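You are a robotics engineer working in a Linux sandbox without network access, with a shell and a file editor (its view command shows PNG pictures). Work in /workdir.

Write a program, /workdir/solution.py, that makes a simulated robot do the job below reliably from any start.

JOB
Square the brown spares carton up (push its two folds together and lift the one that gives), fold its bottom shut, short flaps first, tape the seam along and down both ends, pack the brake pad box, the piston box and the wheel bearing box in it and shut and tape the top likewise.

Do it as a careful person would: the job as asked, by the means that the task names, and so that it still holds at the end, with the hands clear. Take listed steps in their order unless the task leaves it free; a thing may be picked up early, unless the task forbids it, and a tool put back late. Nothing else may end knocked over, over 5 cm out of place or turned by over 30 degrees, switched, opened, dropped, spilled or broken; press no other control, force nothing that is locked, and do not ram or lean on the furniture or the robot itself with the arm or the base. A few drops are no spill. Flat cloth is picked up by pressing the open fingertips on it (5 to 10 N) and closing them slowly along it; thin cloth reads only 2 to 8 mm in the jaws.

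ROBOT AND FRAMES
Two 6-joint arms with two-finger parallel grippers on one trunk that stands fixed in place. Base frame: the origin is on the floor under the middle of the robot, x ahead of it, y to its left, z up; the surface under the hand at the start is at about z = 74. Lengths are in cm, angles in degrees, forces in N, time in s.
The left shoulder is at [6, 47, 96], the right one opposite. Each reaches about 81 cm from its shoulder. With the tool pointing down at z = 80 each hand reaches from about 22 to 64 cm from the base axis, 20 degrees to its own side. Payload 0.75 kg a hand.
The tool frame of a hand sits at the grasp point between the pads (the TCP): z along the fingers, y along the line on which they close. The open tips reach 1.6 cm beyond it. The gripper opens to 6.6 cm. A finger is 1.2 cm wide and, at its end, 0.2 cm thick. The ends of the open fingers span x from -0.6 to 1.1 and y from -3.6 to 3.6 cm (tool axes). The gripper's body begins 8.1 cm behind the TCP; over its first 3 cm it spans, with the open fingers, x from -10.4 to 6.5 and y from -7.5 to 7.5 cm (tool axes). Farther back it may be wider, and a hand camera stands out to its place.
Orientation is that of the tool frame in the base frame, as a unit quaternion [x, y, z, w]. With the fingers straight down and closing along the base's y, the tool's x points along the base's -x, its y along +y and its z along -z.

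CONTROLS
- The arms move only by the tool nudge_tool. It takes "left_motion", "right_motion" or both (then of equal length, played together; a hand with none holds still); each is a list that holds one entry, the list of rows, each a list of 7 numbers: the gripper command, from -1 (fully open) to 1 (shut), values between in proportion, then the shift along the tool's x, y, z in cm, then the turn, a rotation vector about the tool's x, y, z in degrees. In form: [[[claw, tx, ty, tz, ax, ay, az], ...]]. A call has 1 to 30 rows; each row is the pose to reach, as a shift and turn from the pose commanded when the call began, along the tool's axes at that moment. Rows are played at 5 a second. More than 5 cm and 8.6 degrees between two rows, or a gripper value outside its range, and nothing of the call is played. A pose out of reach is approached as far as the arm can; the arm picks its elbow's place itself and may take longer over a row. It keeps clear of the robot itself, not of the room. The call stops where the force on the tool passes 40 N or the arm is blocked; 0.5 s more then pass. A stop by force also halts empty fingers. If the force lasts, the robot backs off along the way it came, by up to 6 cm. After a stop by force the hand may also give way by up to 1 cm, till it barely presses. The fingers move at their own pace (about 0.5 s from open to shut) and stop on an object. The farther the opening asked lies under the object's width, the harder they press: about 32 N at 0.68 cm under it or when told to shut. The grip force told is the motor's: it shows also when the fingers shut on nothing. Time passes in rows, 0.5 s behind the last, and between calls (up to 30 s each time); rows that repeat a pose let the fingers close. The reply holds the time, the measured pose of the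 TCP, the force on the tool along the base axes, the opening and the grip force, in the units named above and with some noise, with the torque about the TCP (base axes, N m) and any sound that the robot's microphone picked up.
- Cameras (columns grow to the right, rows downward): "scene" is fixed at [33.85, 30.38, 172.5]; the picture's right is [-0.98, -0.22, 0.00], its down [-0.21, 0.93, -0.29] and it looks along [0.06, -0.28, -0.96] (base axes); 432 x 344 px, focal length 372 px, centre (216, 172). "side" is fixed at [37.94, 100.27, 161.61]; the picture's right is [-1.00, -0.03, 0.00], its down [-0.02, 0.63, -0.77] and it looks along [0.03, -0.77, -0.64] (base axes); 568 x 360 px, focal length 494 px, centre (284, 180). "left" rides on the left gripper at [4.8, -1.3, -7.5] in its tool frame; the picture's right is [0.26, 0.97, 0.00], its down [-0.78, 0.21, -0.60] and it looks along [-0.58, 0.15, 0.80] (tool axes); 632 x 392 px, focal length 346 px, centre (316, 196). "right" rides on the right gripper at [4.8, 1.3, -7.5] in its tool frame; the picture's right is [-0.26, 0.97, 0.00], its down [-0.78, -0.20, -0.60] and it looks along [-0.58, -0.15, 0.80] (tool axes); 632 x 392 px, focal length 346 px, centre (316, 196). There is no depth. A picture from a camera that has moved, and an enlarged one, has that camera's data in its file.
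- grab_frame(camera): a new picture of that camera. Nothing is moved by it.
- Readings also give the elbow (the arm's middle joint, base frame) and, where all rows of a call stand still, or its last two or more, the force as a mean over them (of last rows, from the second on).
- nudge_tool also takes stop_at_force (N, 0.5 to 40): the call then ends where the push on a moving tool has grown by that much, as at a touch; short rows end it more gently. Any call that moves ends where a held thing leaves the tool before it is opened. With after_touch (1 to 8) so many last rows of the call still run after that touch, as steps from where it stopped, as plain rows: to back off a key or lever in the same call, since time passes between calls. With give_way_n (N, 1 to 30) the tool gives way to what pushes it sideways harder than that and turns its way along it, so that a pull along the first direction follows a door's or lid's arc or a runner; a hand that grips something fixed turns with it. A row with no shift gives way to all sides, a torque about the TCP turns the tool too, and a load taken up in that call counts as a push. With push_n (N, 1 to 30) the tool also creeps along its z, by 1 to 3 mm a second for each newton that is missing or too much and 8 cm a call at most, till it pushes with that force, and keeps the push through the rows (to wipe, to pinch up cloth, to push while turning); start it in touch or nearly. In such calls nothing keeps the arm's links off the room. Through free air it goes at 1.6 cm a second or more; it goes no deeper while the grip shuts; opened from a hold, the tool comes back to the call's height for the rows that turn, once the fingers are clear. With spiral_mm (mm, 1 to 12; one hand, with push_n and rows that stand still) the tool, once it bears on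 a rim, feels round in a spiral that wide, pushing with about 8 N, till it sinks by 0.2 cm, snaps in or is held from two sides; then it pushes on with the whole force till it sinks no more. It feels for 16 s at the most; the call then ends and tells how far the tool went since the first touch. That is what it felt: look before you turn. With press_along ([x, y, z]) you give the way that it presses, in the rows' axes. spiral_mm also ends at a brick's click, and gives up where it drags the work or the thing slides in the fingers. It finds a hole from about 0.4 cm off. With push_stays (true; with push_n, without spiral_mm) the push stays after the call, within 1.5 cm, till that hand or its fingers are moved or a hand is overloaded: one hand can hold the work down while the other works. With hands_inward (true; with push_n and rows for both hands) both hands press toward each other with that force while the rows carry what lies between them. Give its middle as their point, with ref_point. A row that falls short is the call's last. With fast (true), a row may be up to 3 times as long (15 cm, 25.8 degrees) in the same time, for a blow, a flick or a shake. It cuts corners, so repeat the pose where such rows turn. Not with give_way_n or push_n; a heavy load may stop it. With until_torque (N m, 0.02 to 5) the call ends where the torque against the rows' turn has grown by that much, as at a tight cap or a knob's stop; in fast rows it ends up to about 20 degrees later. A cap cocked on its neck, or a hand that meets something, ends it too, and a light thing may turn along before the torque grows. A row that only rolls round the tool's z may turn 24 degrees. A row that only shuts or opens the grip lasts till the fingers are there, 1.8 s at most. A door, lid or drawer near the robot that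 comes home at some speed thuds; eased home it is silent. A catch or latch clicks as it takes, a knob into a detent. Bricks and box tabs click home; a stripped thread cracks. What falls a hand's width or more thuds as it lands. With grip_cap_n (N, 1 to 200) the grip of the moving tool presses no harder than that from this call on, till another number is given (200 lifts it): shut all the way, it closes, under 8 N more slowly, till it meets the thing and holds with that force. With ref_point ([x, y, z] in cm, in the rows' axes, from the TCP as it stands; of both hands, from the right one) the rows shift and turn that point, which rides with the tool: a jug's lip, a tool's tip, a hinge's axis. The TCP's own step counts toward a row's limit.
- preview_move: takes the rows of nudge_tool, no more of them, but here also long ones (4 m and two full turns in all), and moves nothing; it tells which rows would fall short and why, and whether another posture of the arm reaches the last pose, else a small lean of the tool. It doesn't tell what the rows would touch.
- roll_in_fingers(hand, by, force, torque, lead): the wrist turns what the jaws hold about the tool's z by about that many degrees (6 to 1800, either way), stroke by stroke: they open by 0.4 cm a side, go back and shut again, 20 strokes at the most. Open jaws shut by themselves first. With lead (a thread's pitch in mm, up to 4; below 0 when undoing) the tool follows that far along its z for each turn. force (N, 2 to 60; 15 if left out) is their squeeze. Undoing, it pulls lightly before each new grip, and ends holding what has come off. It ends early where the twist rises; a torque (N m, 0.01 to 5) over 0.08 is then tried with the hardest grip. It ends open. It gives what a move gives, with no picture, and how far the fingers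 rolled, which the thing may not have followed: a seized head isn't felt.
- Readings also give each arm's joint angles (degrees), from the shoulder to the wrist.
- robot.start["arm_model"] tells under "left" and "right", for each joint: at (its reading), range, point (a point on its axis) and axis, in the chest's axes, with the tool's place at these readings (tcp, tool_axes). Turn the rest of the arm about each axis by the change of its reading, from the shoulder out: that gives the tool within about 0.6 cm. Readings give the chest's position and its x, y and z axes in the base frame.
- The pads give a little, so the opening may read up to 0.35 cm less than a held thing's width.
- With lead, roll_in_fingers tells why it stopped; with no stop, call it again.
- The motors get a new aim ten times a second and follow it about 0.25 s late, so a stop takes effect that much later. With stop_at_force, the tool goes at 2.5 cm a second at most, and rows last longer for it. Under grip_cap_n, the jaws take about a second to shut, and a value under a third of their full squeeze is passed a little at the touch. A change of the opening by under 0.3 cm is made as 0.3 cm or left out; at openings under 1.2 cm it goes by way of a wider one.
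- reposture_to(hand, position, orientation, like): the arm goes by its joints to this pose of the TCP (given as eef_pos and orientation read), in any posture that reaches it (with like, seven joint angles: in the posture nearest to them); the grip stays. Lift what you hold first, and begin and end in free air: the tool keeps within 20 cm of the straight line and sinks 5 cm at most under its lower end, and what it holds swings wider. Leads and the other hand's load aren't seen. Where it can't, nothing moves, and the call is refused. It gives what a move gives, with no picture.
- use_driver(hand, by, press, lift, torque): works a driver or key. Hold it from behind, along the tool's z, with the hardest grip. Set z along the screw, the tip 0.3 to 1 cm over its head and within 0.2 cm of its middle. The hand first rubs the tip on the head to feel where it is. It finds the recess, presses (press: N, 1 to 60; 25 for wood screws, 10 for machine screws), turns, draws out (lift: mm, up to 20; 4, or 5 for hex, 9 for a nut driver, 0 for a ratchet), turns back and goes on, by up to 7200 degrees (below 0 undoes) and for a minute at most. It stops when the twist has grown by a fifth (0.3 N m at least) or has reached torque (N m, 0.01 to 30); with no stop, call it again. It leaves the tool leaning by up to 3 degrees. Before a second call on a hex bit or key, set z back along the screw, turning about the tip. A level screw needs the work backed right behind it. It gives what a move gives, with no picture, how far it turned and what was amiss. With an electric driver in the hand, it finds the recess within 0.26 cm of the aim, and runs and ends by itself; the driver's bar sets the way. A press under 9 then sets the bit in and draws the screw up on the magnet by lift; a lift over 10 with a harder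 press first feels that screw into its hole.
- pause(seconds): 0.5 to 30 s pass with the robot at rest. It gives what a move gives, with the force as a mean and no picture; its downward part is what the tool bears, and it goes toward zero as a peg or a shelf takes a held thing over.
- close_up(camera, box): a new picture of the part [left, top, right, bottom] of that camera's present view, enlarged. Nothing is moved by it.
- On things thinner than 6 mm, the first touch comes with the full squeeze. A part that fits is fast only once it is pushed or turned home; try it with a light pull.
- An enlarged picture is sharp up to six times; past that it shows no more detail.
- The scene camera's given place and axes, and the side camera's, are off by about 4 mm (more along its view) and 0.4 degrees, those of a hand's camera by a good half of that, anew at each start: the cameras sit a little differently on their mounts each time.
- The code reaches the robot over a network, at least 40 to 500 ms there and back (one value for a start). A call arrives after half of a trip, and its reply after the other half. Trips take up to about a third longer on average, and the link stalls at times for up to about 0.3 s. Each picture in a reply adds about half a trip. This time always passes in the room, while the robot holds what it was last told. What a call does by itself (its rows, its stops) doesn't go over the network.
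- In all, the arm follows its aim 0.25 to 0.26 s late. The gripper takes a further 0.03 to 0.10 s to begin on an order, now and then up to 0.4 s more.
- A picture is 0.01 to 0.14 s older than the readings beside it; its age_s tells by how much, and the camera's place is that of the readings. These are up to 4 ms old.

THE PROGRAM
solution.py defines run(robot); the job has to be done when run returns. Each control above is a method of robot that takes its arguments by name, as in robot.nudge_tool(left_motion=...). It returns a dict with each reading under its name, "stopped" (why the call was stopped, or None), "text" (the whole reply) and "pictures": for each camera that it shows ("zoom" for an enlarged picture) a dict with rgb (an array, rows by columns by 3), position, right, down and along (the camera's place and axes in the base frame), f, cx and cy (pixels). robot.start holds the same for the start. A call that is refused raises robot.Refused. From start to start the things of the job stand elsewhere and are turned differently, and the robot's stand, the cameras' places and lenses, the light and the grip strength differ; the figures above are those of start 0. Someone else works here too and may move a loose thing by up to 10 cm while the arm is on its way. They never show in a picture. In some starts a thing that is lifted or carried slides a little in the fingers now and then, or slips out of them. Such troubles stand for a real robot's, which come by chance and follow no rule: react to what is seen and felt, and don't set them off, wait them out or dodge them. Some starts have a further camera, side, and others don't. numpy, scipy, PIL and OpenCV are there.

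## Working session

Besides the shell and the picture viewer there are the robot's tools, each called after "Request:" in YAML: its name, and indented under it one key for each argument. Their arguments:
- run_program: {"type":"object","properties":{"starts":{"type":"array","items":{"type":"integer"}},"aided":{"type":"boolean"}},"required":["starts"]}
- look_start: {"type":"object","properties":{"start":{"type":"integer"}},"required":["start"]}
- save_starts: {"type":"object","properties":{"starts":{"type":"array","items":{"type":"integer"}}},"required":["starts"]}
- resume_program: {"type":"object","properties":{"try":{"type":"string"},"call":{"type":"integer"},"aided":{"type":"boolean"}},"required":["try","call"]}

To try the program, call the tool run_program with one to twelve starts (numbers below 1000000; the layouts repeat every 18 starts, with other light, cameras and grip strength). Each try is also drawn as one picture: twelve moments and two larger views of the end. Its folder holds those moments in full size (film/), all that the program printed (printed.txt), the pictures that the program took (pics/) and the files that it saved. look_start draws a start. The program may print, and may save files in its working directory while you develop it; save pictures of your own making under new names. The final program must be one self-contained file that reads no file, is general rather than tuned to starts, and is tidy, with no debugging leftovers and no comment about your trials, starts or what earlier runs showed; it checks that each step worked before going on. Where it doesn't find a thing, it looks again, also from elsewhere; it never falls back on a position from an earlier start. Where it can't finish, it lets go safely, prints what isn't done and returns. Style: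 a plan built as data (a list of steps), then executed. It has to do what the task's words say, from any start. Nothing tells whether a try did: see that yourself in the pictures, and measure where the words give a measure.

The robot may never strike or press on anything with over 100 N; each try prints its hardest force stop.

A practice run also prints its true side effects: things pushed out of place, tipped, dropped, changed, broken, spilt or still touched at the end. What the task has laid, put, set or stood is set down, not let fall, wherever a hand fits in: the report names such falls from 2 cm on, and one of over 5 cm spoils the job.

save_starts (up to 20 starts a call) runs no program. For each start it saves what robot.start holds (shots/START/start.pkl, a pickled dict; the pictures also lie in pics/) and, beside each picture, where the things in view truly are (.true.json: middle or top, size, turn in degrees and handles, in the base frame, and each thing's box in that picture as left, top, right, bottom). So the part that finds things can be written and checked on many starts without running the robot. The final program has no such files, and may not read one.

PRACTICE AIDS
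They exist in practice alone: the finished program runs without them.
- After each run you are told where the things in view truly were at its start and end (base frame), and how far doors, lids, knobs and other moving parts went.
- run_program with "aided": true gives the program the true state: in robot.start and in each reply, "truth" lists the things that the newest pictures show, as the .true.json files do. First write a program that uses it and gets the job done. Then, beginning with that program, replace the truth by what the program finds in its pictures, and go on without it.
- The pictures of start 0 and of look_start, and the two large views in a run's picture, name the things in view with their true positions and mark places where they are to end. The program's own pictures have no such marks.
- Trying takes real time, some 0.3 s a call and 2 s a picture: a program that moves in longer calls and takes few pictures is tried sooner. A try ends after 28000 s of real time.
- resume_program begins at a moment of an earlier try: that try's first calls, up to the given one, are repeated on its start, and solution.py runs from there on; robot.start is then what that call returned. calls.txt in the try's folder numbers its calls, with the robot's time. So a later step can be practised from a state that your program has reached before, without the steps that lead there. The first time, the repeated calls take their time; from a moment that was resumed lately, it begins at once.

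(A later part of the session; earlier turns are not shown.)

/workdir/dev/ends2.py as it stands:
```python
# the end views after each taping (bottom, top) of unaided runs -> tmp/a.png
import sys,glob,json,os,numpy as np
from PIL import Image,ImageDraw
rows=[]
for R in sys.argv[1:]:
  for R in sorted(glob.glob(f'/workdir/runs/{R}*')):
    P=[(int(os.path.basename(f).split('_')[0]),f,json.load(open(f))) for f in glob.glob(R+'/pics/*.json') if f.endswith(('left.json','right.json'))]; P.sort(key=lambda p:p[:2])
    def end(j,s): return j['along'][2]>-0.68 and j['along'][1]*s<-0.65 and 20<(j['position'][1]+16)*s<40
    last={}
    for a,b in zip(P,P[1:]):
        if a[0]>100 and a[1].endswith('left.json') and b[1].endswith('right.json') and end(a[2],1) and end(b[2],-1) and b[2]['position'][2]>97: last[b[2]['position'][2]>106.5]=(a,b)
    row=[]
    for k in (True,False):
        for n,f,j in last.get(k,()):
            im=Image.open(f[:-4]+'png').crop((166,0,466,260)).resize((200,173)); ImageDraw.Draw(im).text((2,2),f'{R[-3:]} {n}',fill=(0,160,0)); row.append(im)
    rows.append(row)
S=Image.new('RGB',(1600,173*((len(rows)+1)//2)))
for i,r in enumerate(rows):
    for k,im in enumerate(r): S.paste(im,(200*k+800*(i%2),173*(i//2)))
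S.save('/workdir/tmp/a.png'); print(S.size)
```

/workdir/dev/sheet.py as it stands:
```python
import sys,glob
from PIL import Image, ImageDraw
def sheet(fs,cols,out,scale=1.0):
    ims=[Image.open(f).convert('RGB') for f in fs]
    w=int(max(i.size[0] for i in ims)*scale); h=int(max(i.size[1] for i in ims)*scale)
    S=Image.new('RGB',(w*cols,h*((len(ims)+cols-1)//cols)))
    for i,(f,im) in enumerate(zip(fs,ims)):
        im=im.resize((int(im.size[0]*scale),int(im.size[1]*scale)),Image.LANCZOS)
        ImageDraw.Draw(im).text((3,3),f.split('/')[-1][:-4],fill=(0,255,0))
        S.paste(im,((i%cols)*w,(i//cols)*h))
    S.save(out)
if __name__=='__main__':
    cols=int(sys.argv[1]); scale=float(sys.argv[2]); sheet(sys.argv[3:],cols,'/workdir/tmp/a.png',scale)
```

Request:
run_program:
  starts: [152,153,154,155,156,157]

```text
start 152: the program ran to its end; ended at 1435 s after 565 calls; force stops 0; side effects: none; picture: runs/171_start152/film.png
truly, at the start (base frame, cm): brake pad box middle [58.5, 6.6, 75.5], turned -30.0 degrees; brown spares carton inside top [46.5, -8.5, 81.8], turned -123.0 degrees; piston box middle [35.2, 24.1, 76.6], turned 68.0 degrees; wheel bearing box middle [37.0, 9.6, 75.4], turned -108.0 degrees; brown spares carton back bottom flap middle [34.5, -18.6, 75.1], turned to 0.0 degrees (shut 90.0, open 0.0); brown spares carton right bottom flap middle [33.2, -21.3, 74.4], turned to -0.0 degrees (shut 90.0, open 0.0); brown spares carton left bottom flap middle [44.7, -3.8, 74.8], turned to 0.0 degrees (shut 90.0, open 0.0); brown spares carton back wall middle [42.0, -23.5, 75.1], turned to 178.0 degrees (shut 90.0, open 0.0); brown spares carton right wall middle [40.3, -26.0, 74.4], turned to 2.0 degrees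 (shut 90.0, open 0.0); brown spares carton front bottom flap middle [42.8, -6.1, 74.2], turned to 0.0 degrees (shut 90.0, open 0.0); brown spares carton back top flap middle [49.4, -28.3, 75.1], turned to 0.0 degrees (shut 90.0, open 0.0); brown spares carton right top flap middle [47.4, -30.7, 74.4], turned to -0.0 degrees (shut 90.0, open 0.0); brown spares carton left wall middle [51.8, -8.4, 74.8], turned to 2.0 degrees (shut 90.0, open 0.0); brown spares carton front top flap middle [57.6, -15.8, 74.2], turned to 0.0 degrees (shut 90.0, open 0.0); brown spares carton left top flap middle [58.9, -13.1, 74.8], turned to 0.0 degrees (shut 90.0, open 0.0)
truly, at the end (base frame, cm): brown spares carton middle [47.0, -17.3, 79.2], turned -101.0 degrees; brake pad box middle [41.4, -12.6, 76.2], turned 26.0 degrees; brown spares carton inside top [39.5, -15.9, 74.8], turned -101.0 degrees; piston box middle [40.9, -21.0, 77.3], turned -53.0 degrees; wheel bearing box middle [41.9, -12.3, 79.1], turned -155.0 degrees; brown spares carton right top flap middle [38.2, -22.7, 83.9], turned to 90.0 degrees (shut 90.0, open 0.0); brown spares carton back top flap middle [35.7, -15.3, 84.3], turned to 90.3 degrees (shut 90.0, open 0.0); brown spares carton right wall middle [37.5, -26.5, 79.2], turned to 89.7 degrees (shut 90.0, open 0.0); brown spares carton front top flap middle [43.3, -16.6, 84.3], turned to 90.3 degrees (shut 90.0, open 0.0); brown spares carton back wall middle [31.9, -14.6, 79.2], turned to 90.2 degrees (shut 90.0, open 0.0); brown spares carton left top flap middle [40.7, -9.2, 83.9], turned to 90.0 degrees (shut 90.0, open 0.0); brown spares carton right bottom flap middle [38.2, -22.7, 74.5], turned to 89.7 degrees (shut 90.0, open 0.0); brown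 spares carton back bottom flap middle [35.7, -15.3, 74.2], turned to 90.0 degrees (shut 90.0, open 0.0); brown spares carton front bottom flap middle [43.3, -16.6, 74.2], turned to 90.0 degrees (shut 90.0, open 0.0); brown spares carton left wall middle [41.4, -5.4, 79.2], turned to 89.7 degrees (shut 90.0, open 0.0); brown spares carton left bottom flap middle [40.7, -9.2, 74.5], turned to 89.7 degrees (shut 90.0, open 0.0)
truly, parts that move: brown spares carton back bottom flap turns from 90 (shut) to 0 (open) degrees: 0 at the start, 0 to 90.4 on the way, 90 at the end; brown spares carton right bottom flap turns from 90 (shut) to 0 (open) degrees: -0 at the start, -0 to 113.1 on the way, 89.7 at the end; brown spares carton left bottom flap turns from 90 (shut) to 0 (open) degrees: 0 at the start, 0 to 111.8 on the way, 89.7 at the end; brown spares carton back wall turns from 90 (shut) to 0 (open) degrees: 178 at the start, 45.3 to 178 on the way, 90.2 at the end; brown spares carton right wall turns from 90 (shut) to 0 (open) degrees: 2 at the start, 2 to 134.7 on the way, 89.7 at the end; brown spares carton front bottom flap turns from 90 (shut) to 0 (open) degrees: 0 at the start, 0 to 90.3 on the way, 90 at the end; brown spares carton back top flap turns from 90 (shut) to 0 (open) degrees: 0 at the start, -0.3 to 90.3 on the way, 90.3 at the end; brown spares carton right top flap turns from 90 (shut) to 0 (open) degrees: -0 at the start, -0 to 109.7 on the way, 90 at the end
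The job is done.

start 153: the program ran to its end; ended at 1467 s after 580 calls; force stops 0; side effects: none; picture: runs/171_start153/film.png
truly, at the start (base frame, cm): brown spares carton middle [40.0, -13.2, 74.2], turned -70.0 degrees; brake pad box middle [30.5, 5.8, 75.5], turned 48.0 degrees; brown spares carton inside top [35.8, -14.8, 81.8], turned -70.0 degrees; piston box middle [57.3, -0.1, 76.6], turned 83.0 degrees; wheel bearing box middle [43.9, 7.1, 75.4], turned -151.0 degrees; brown spares carton left bottom flap middle [30.9, -13.4, 74.8], turned to 0.0 degrees (shut 90.0, open 0.0); brown spares carton left wall middle [38.9, -10.4, 74.8], turned to 2.0 degrees (shut 90.0, open 0.0); brown spares carton front bottom flap middle [31.6, -16.3, 74.2], turned to 0.0 degrees (shut 90.0, open 0.0); brown spares carton left top flap middle [46.9, -7.5, 74.8], turned to 0.0 degrees (shut 90.0, open 0.0); brown spares carton back bottom flap middle [36.8, -30.4, 75.1], turned to 0.0 degrees (shut 90.0, open 0.0); brown spares carton front top flap middle [48.3, -10.2, 74.2], turned to 0.0 degrees (shut 90.0, open 0.0); brown spares carton back wall middle [45.2, -27.3, 75.1], turned to 178.0 degrees (shut 90.0, open 0.0); brown spares carton right bottom flap middle [38.2, -33.1, 74.4], turned to -0.0 degrees (shut 90.0, open 0.0); brown spares carton right wall middle [46.2, -30.2, 74.4], turned to 2.0 degrees (shut 90.0, open 0.0); brown spares carton back top flap middle [53.5, -24.2, 75.1], turned to 0.0 degrees (shut 90.0, open 0.0)
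truly, at the end (base frame, cm): brown spares carton middle [47.8, -17.0, 79.2], turned -100.0 degrees; brake pad box middle [42.3, -12.2, 76.2], turned 26.0 degrees; brown spares carton inside top [40.2, -15.7, 74.8], turned -100.0 degrees; piston box middle [41.1, -20.7, 77.3], turned -54.0 degrees; wheel bearing box middle [42.2, -12.3, 79.1], turned -153.0 degrees; brown spares carton right top flap middle [39.0, -22.4, 83.9], turned to 90.0 degrees (shut 90.0, open 0.0); brown spares carton back top flap middle [36.4, -15.0, 84.3], turned to 90.0 degrees (shut 90.0, open 0.0); brown spares carton right wall middle [38.3, -26.2, 79.2], turned to 89.9 degrees (shut 90.0, open 0.0); brown spares carton front top flap middle [44.0, -16.4, 84.3], turned to 90.3 degrees (shut 90.0, open 0.0); brown spares carton back wall middle [32.6, -14.3, 79.2], turned to 90.1 degrees (shut 90.0, open 0.0); brown spares carton left top flap middle [41.4, -8.9, 83.9], turned to 90.0 degrees (shut 90.0, open 0.0); brown spares carton back bottom flap middle [36.4, -15.0, 74.2], turned to 90.0 degrees (shut 90.0, open 0.0); brown spares carton front bottom flap middle [44.0, -16.4, 74.2], turned to 90.0 degrees (shut 90.0, open 0.0); brown spares carton left wall middle [42.1, -5.2, 79.2], turned to 89.9 degrees (shut 90.0, open 0.0); brown spares carton left bottom flap middle [41.4, -8.9, 74.5], turned to 89.7 degrees (shut 90.0, open 0.0); red tape gun middle [43.7, -63.5, 76.9], turned -1.0 degrees
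truly, parts that move: brown spares carton left bottom flap turns from 90 (shut) to 0 (open) degrees: 0 at the start, 0 to 114.8 on the way, 89.7 at the end; brown spares carton left wall turns from 90 (shut) to 0 (open) degrees: 2 at the start, 2 to 135 on the way, 89.9 at the end; brown spares carton front bottom flap turns from 90 (shut) to 0 (open) degrees: 0 at the start, 0 to 90.3 on the way, 90 at the end; brown spares carton left top flap turns from 90 (shut) to 0 (open) degrees: 0 at the start, 0 to 114.9 on the way, 90 at the end; brown spares carton back bottom flap turns from 90 (shut) to 0 (open) degrees: 0 at the start, 0 to 90.3 on the way, 90 at the end; brown spares carton front top flap turns from 90 (shut) to 0 (open) degrees: 0 at the start, -4 to 90.3 on the way, 90.3 at the end; brown spares carton back wall turns from 90 (shut) to 0 (open) degrees: 178 at the start, 45 to 178 on the way, 90.1 at the end; brown spares carton right bottom flap turns from 90 (shut) to 0 (open) degrees: -0 at the start, -0 to 114.9 on the way, 89.7 at the end
The job is done.

start 154: the program ran to its end; ended at 1556 s after 583 calls; force stops 0; side effects: none; picture: runs/171_start154/film.png
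truly, at the start (base frame, cm): brake pad box middle [46.7, 5.0, 75.5], turned 10.0 degrees; brown spares carton inside top [35.3, -26.2, 81.8], turned -86.0 degrees; piston box middle [33.7, -2.1, 76.6], turned -34.0 degrees; wheel bearing box middle [60.3, -7.5, 75.4], turned -89.0 degrees; brown spares carton back bottom flap middle [32.0, -41.5, 75.1], turned to 0.0 degrees (shut 90.0, open 0.0); brown spares carton right bottom flap middle [32.6, -44.5, 74.4], turned to -0.0 degrees (shut 90.0, open 0.0); brown spares carton back wall middle [40.9, -40.8, 75.1], turned to 178.0 degrees (shut 90.0, open 0.0); brown spares carton front bottom flap middle [30.9, -26.6, 74.2], turned to 0.0 degrees (shut 90.0, open 0.0); brown spares carton left bottom flap middle [31.0, -23.5, 74.8], turned to 0.0 degrees (shut 90.0, open 0.0); brown spares carton right wall middle [41.1, -43.9, 74.4], turned to 2.0 degrees (shut 90.0, open 0.0); brown spares carton left wall middle [39.5, -22.9, 74.8], turned to 2.0 degrees (shut 90.0, open 0.0); brown spares carton back top flap middle [49.7, -40.2, 75.1], turned to 0.0 degrees (shut 90.0, open 0.0); brown spares carton right top flap middle [49.6, -43.2, 74.4], turned to -0.0 degrees (shut 90.0, open 0.0); brown spares carton front top flap middle [48.6, -25.2, 74.2], turned to 0.0 degrees (shut 90.0, open 0.0); brown spares carton left top flap middle [48.0, -22.2, 74.8], turned to 0.0 degrees (shut 90.0, open 0.0); red tape gun middle [49.4, -63.5, 76.9], turned 0.0 degrees
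truly, at the end (base frame, cm): brown spares carton middle [47.3, -17.7, 79.2], turned -101.0 degrees; brake pad box middle [41.7, -12.8, 76.2], turned 28.0 degrees; brown spares carton inside top [39.8, -16.3, 74.8], turned -101.0 degrees; piston box middle [40.8, -21.4, 77.3], turned -53.0 degrees; wheel bearing box middle [42.1, -12.5, 79.1], turned -156.0 degrees; brown spares carton right top flap middle [38.5, -23.0, 83.9], turned to 90.0 degrees (shut 90.0, open 0.0); brown spares carton back top flap middle [36.0, -15.6, 84.3], turned to 90.3 degrees (shut 90.0, open 0.0); brown spares carton right wall middle [37.8, -26.8, 79.2], turned to 89.8 degrees (shut 90.0, open 0.0); brown spares carton front top flap middle [43.6, -17.0, 84.3], turned to 90.3 degrees (shut 90.0, open 0.0); brown spares carton back wall middle [32.2, -14.9, 79.2], turned to 90.2 degrees (shut 90.0, open 0.0); brown spares carton left top flap middle [41.0, -9.5, 83.9], turned to 90.0 degrees (shut 90.0, open 0.0); brown spares carton back bottom flap middle [36.0, -15.6, 74.2], turned to 90.0 degrees (shut 90.0, open 0.0); brown spares carton front bottom flap middle [43.6, -17.0, 74.2], turned to 90.0 degrees (shut 90.0, open 0.0); brown spares carton left wall middle [41.7, -5.8, 79.2], turned to 89.8 degrees (shut 90.0, open 0.0); brown spares carton left bottom flap middle [41.0, -9.5, 74.5], turned to 89.7 degrees (shut 90.0, open 0.0)
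truly, parts that move: brown spares carton back bottom flap turns from 90 (shut) to 0 (open) degrees: 0 at the start, 0 to 90.4 on the way, 90 at the end; brown spares carton right bottom flap turns from 90 (shut) to 0 (open) degrees: -0 at the start, -0 to 113 on the way, 89.7 at the end; brown spares carton back wall turns from 90 (shut) to 0 (open) degrees: 178 at the start, 45 to 178 on the way, 90.2 at the end; brown spares carton front bottom flap turns from 90 (shut) to 0 (open) degrees: 0 at the start, 0 to 90.3 on the way, 90 at the end; brown spares carton left bottom flap turns from 90 (shut) to 0 (open) degrees: 0 at the start, 0 to 109.1 on the way, 89.7 at the end; brown spares carton right wall turns from 90 (shut) to 0 (open) degrees: 2 at the start, 2 to 135 on the way, 89.8 at the end; brown spares carton left wall turns from 90 (shut) to 0 (open) degrees: 2 at the start, 2 to 135 on the way, 89.8 at the end; brown spares carton back top flap turns from 90 (shut) to 0 (open) degrees: 0 at the start, -0.8 to 90.3 on the way, 90.3 at the end
The job is done.

start 155: the program ran to its end; ended at 1279 s after 557 calls; force stops 0; side effects: none; picture: runs/171_start155/film.png
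truly, at the start (base frame, cm): brown spares carton middle [45.0, -16.1, 74.2], turned -74.0 degrees; brake pad box middle [32.7, 8.4, 75.5], turned 34.0 degrees; brown spares carton inside top [40.7, -17.3, 81.8], turned -74.0 degrees; piston box middle [50.1, 12.2, 76.6], turned -77.0 degrees; wheel bearing box middle [42.1, 27.0, 75.4], turned -138.0 degrees; brown spares carton left bottom flap middle [36.0, -15.6, 74.8], turned to 0.0 degrees (shut 90.0, open 0.0); brown spares carton front bottom flap middle [36.5, -18.6, 74.2], turned to 0.0 degrees (shut 90.0, open 0.0); brown spares carton left wall middle [44.2, -13.2, 74.8], turned to 2.0 degrees (shut 90.0, open 0.0); brown spares carton back bottom flap middle [40.7, -33.0, 75.1], turned to 0.0 degrees (shut 90.0, open 0.0); brown spares carton right bottom flap middle [41.9, -35.7, 74.4], turned to -0.0 degrees (shut 90.0, open 0.0); brown spares carton back wall middle [49.2, -30.5, 75.1], turned to 178.0 degrees (shut 90.0, open 0.0); brown spares carton left top flap middle [52.3, -10.8, 74.8], turned to 0.0 degrees (shut 90.0, open 0.0); brown spares carton front top flap middle [53.6, -13.6, 74.2], turned to 0.0 degrees (shut 90.0, open 0.0); brown spares carton right wall middle [50.0, -33.4, 74.4], turned to 2.0 degrees (shut 90.0, open 0.0); brown spares carton back top flap middle [57.7, -28.0, 75.1], turned to 0.0 degrees (shut 90.0, open 0.0); brown spares carton right top flap middle [58.2, -31.0, 74.4], turned to -0.0 degrees (shut 90.0, open 0.0)
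truly, at the end (base frame, cm): brown spares carton middle [47.8, -17.3, 79.2], turned -100.0 degrees; brake pad box middle [42.7, -12.3, 76.2], turned 29.0 degrees; brown spares carton inside top [40.3, -16.0, 74.8], turned -100.0 degrees; piston box middle [41.7, -21.0, 77.3], turned -53.0 degrees; wheel bearing box middle [43.1, -12.3, 79.1], turned -155.0 degrees; brown spares carton right top flap middle [39.1, -22.7, 83.9], turned to 90.0 degrees (shut 90.0, open 0.0); brown spares carton back top flap middle [36.5, -15.3, 84.3], turned to 90.2 degrees (shut 90.0, open 0.0); brown spares carton right wall middle [38.4, -26.5, 79.2], turned to 89.9 degrees (shut 90.0, open 0.0); brown spares carton front top flap middle [44.1, -16.6, 84.3], turned to 90.3 degrees (shut 90.0, open 0.0); brown spares carton back wall middle [32.7, -14.6, 79.2], turned to 90.1 degrees (shut 90.0, open 0.0); brown spares carton left top flap middle [41.5, -9.2, 83.9], turned to 90.0 degrees (shut 90.0, open 0.0); brown spares carton back bottom flap middle [36.5, -15.3, 74.2], turned to 90.0 degrees (shut 90.0, open 0.0); brown spares carton front bottom flap middle [44.1, -16.6, 74.2], turned to 90.0 degrees (shut 90.0, open 0.0); brown spares carton left wall middle [42.1, -5.4, 79.2], turned to 89.9 degrees (shut 90.0, open 0.0); brown spares carton left bottom flap middle [41.5, -9.2, 74.5], turned to 89.7 degrees (shut 90.0, open 0.0); red tape gun middle [44.4, -53.7, 76.9], turned 0.0 degrees
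truly, parts that move: brown spares carton left bottom flap turns from 90 (shut) to 0 (open) degrees: 0 at the start, 0 to 115.1 on the way, 89.7 at the end; brown spares carton front bottom flap turns from 90 (shut) to 0 (open) degrees: 0 at the start, 0 to 90.3 on the way, 90 at the end; brown spares carton left wall turns from 90 (shut) to 0 (open) degrees: 2 at the start, 2 to 135 on the way, 89.9 at the end; brown spares carton back bottom flap turns from 90 (shut) to 0 (open) degrees: 0 at the start, 0 to 90.4 on the way, 90 at the end; brown spares carton right bottom flap turns from 90 (shut) to 0 (open) degrees: -0 at the start, -0 to 111 on the way, 89.7 at the end; brown spares carton back wall turns from 90 (shut) to 0 (open) degrees: 178 at the start, 45 to 178 on the way, 90.1 at the end; brown spares carton left top flap turns from 90 (shut) to 0 (open) degrees: 0 at the start, 0 to 115 on the way, 90 at the end; brown spares carton front top flap turns from 90 (shut) to 0 (open) degrees: 0 at the start, -1.4 to 90.3 on the way, 90.3 at the end
The job is done.

start 156: the program ran to its end; ended at 1493 s after 601 calls; force stops 0; side effects: none; picture: runs/171_start156/film.png
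truly, at the start (base frame, cm): brown spares carton middle [50.0, -2.5, 74.2], turned -90.0 degrees; brake pad box middle [41.1, 13.9, 75.5], turned -152.0 degrees; brown spares carton inside top [45.5, -2.5, 81.8], turned -90.0 degrees; piston box middle [36.6, 26.0, 76.6], turned -82.0 degrees; wheel bearing box middle [64.2, 28.1, 75.4], turned 21.0 degrees; brown spares carton left bottom flap middle [41.5, 0.5, 74.8], turned to 0.0 degrees (shut 90.0, open 0.0); brown spares carton left wall middle [50.0, 0.5, 74.8], turned to 2.0 degrees (shut 90.0, open 0.0); brown spares carton front bottom flap middle [41.1, -2.5, 74.2], turned to 0.0 degrees (shut 90.0, open 0.0); brown spares carton back bottom flap middle [41.1, -17.5, 75.1], turned to 0.0 degrees (shut 90.0, open 0.0); brown spares carton right bottom flap middle [41.5, -20.5, 74.4], turned to -0.0 degrees (shut 90.0, open 0.0); brown spares carton left top flap middle [58.5, 0.5, 74.8], turned to 0.0 degrees (shut 90.0, open 0.0); brown spares carton back wall middle [50.0, -17.5, 75.1], turned to 178.0 degrees (shut 90.0, open 0.0); brown spares carton front top flap middle [58.9, -2.5, 74.2], turned to 0.0 degrees (shut 90.0, open 0.0); brown spares carton right wall middle [50.0, -20.5, 74.4], turned to 2.0 degrees (shut 90.0, open 0.0); brown spares carton back top flap middle [58.9, -17.5, 75.1], turned to 0.0 degrees (shut 90.0, open 0.0)
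truly, at the end (base frame, cm): brown spares carton middle [45.9, -17.2, 79.2], turned -101.0 degrees; brake pad box middle [40.7, -12.2, 76.2], turned -154.0 degrees; brown spares carton inside top [38.4, -15.7, 74.8], turned -101.0 degrees; piston box middle [39.6, -20.6, 77.3], turned 126.0 degrees; wheel bearing box middle [40.9, -11.8, 79.1], turned 24.0 degrees; brown spares carton right top flap middle [37.1, -22.5, 83.9], turned to 90.0 degrees (shut 90.0, open 0.0); brown spares carton back top flap middle [34.6, -15.1, 84.3], turned to 90.2 degrees (shut 90.0, open 0.0); brown spares carton right wall middle [36.4, -26.3, 79.2], turned to 89.7 degrees (shut 90.0, open 0.0); brown spares carton front top flap middle [42.2, -16.4, 84.3], turned to 90.3 degrees (shut 90.0, open 0.0); brown spares carton back wall middle [30.8, -14.3, 79.2], turned to 90.3 degrees (shut 90.0, open 0.0); brown spares carton left top flap middle [39.7, -9.0, 83.9], turned to 90.0 degrees (shut 90.0, open 0.0); brown spares carton right bottom flap middle [37.1, -22.5, 74.5], turned to 89.7 degrees (shut 90.0, open 0.0); brown spares carton back bottom flap middle [34.6, -15.1, 74.2], turned to 90.0 degrees (shut 90.0, open 0.0); brown spares carton front bottom flap middle [42.2, -16.4, 74.2], turned to 90.0 degrees (shut 90.0, open 0.0); brown spares carton left wall middle [40.4, -5.3, 79.2], turned to 89.7 degrees (shut 90.0, open 0.0); brown spares carton left bottom flap middle [39.7, -9.0, 74.5], turned to 89.7 degrees (shut 90.0, open 0.0)
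truly, parts that move: brown spares carton left bottom flap turns from 90 (shut) to 0 (open) degrees: 0 at the start, 0 to 114.8 on the way, 89.7 at the end; brown spares carton left wall turns from 90 (shut) to 0 (open) degrees: 2 at the start, 2 to 134.7 on the way, 89.7 at the end; brown spares carton front bottom flap turns from 90 (shut) to 0 (open) degrees: 0 at the start, 0 to 90.3 on the way, 90 at the end; brown spares carton back bottom flap turns from 90 (shut) to 0 (open) degrees: 0 at the start, 0 to 90.4 on the way, 90 at the end; brown spares carton right bottom flap turns from 90 (shut) to 0 (open) degrees: -0 at the start, -0 to 113.9 on the way, 89.7 at the end; brown spares carton left top flap turns from 90 (shut) to 0 (open) degrees: 0 at the start, 0 to 115 on the way, 90 at the end; brown spares carton back wall turns from 90 (shut) to 0 (open) degrees: 178 at the start, 45.3 to 178 on the way, 90.3 at the end; brown spares carton front top flap turns from 90 (shut) to 0 (open) degrees: 0 at the start, -2.8 to 90.3 on the way, 90.3 at the end
Trouble at "pack the brake pad box": the brake pad box is not where it was seen
The job is done.

start 157: the program ran to its end; ended at 1415 s after 564 calls; force stops 0; side effects: none; picture: runs/171_start157/film.png
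truly, at the start (base frame, cm): brown spares carton middle [48.9, -18.9, 74.2], turned -81.0 degrees; brake pad box middle [38.0, 0.7, 75.5], turned 109.0 degrees; brown spares carton inside top [44.5, -19.6, 81.8], turned -81.0 degrees; piston box middle [40.0, 17.9, 76.6], turned -13.0 degrees; wheel bearing box middle [50.5, 0.8, 75.4], turned 126.0 degrees; brown spares carton left bottom flap middle [40.0, -17.2, 74.8], turned to 0.0 degrees (shut 90.0, open 0.0); brown spares carton front bottom flap middle [40.1, -20.3, 74.2], turned to 0.0 degrees (shut 90.0, open 0.0); brown spares carton back bottom flap middle [42.5, -35.1, 75.1], turned to 0.0 degrees (shut 90.0, open 0.0); brown spares carton left wall middle [48.4, -15.9, 74.8], turned to 2.0 degrees (shut 90.0, open 0.0); brown spares carton right bottom flap middle [43.3, -38.0, 74.4], turned to -0.0 degrees (shut 90.0, open 0.0); brown spares carton back wall middle [51.2, -33.7, 75.1], turned to 178.0 degrees (shut 90.0, open 0.0); brown spares carton right wall middle [51.7, -36.7, 74.4], turned to 2.0 degrees (shut 90.0, open 0.0); brown spares carton left top flap middle [56.8, -14.6, 74.8], turned to 0.0 degrees (shut 90.0, open 0.0); brown spares carton front top flap middle [57.6, -17.5, 74.2], turned to 0.0 degrees (shut 90.0, open 0.0); brown spares carton back top flap middle [60.0, -32.3, 75.1], turned to 0.0 degrees (shut 90.0, open 0.0)
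truly, at the end (base frame, cm): brown spares carton middle [47.3, -16.6, 79.2], turned -100.0 degrees; brake pad box middle [41.8, -11.8, 76.2], turned -153.0 degrees; brown spares carton inside top [39.7, -15.3, 74.8], turned -100.0 degrees; piston box middle [41.3, -20.6, 77.3], turned -53.0 degrees; brown spares carton right top flap middle [38.5, -22.1, 83.9], turned to 90.0 degrees (shut 90.0, open 0.0); brown spares carton back top flap middle [35.9, -14.7, 84.3], turned to 90.2 degrees (shut 90.0, open 0.0); brown spares carton right wall middle [37.9, -25.9, 79.2], turned to 89.7 degrees (shut 90.0, open 0.0); brown spares carton front top flap middle [43.5, -16.0, 84.3], turned to 90.3 degrees (shut 90.0, open 0.0); brown spares carton back wall middle [32.1, -14.0, 79.2], turned to 90.3 degrees (shut 90.0, open 0.0); brown spares carton left top flap middle [40.9, -8.6, 83.9], turned to 90.0 degrees (shut 90.0, open 0.0); brown spares carton back bottom flap middle [35.9, -14.7, 74.2], turned to 90.0 degrees (shut 90.0, open 0.0); brown spares carton front bottom flap middle [43.5, -16.0, 74.2], turned to 90.0 degrees (shut 90.0, open 0.0); brown spares carton left wall middle [41.5, -4.8, 79.2], turned to 89.7 degrees (shut 90.0, open 0.0); brown spares carton left bottom flap middle [40.9, -8.6, 74.5], turned to 89.7 degrees (shut 90.0, open 0.0)
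truly, parts that move: brown spares carton left bottom flap turns from 90 (shut) to 0 (open) degrees: 0 at the start, 0 to 114.4 on the way, 89.7 at the end; brown spares carton front bottom flap turns from 90 (shut) to 0 (open) degrees: 0 at the start, 0 to 90.3 on the way, 90 at the end; brown spares carton back bottom flap turns from 90 (shut) to 0 (open) degrees: 0 at the start, 0 to 90.4 on the way, 90 at the end; brown spares carton left wall turns from 90 (shut) to 0 (open) degrees: 2 at the start, 2 to 135 on the way, 89.7 at the end; brown spares carton right bottom flap turns from 90 (shut) to 0 (open) degrees: -0 at the start, -0 to 109.4 on the way, 89.7 at the end; brown spares carton back wall turns from 90 (shut) to 0 (open) degrees: 178 at the start, 45 to 178 on the way, 90.3 at the end; brown spares carton right wall turns from 90 (shut) to 0 (open) degrees: 2 at the start, 2 to 135 on the way, 89.7 at the end; brown spares carton left top flap turns from 90 (shut) to 0 (open) degrees: 0 at the start, 0 to 114.3 on the way, 90 at the end
The job is done.
```

```bash
cd /workdir && cmp solution.py old/final_171.py && python3 dev/ends2.py 171
```

```text
(1600, 519)
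```

View /workdir/tmp/a.png

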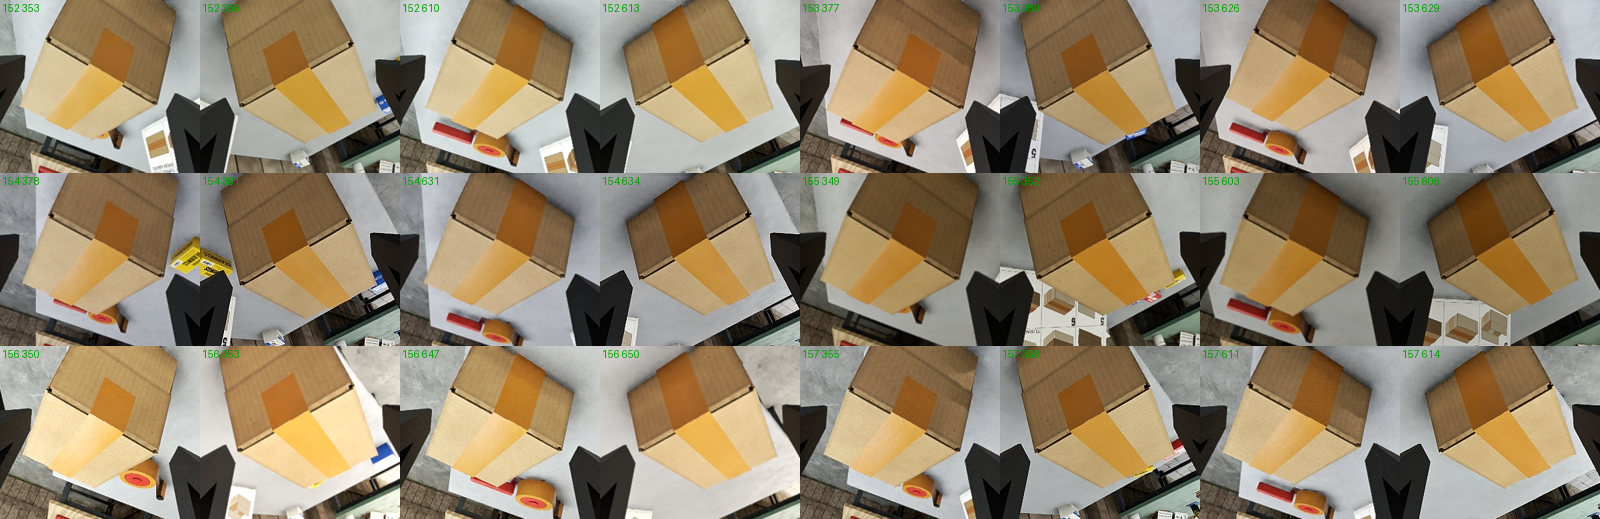

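View /workdir/runs/171_start157/film.png

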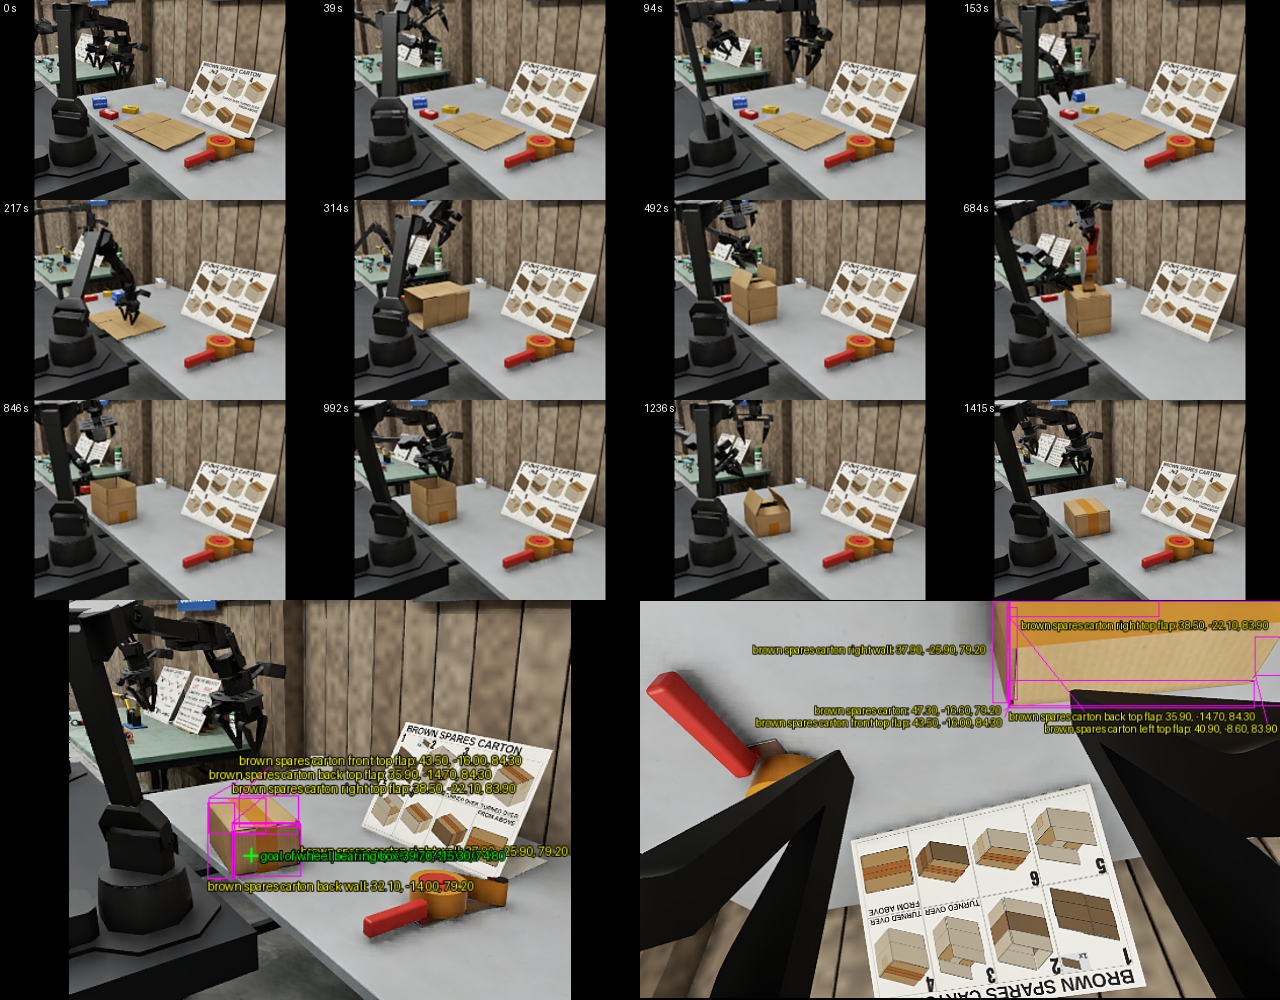

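```bash
cd /workdir && R=runs/171_start157; paste <(grep grab_frame $R/calls.txt) <(ls $R/pics | grep png | grep -v ^000 | sort -n) | awk '$2>985 && $2<1040 {print $2, $5}' | tee tmp/l.txt | tr '\n' ';'; python3 dev/sheet.py 4 0.4 $(awk -v R=$R '{print R"/pics/"$2}' tmp/l.txt | head -8)
```

```text
996.5 462_left.png;1003.1 465_right.png;1019.1 470_left.png;1019.3 471_right.png;
```

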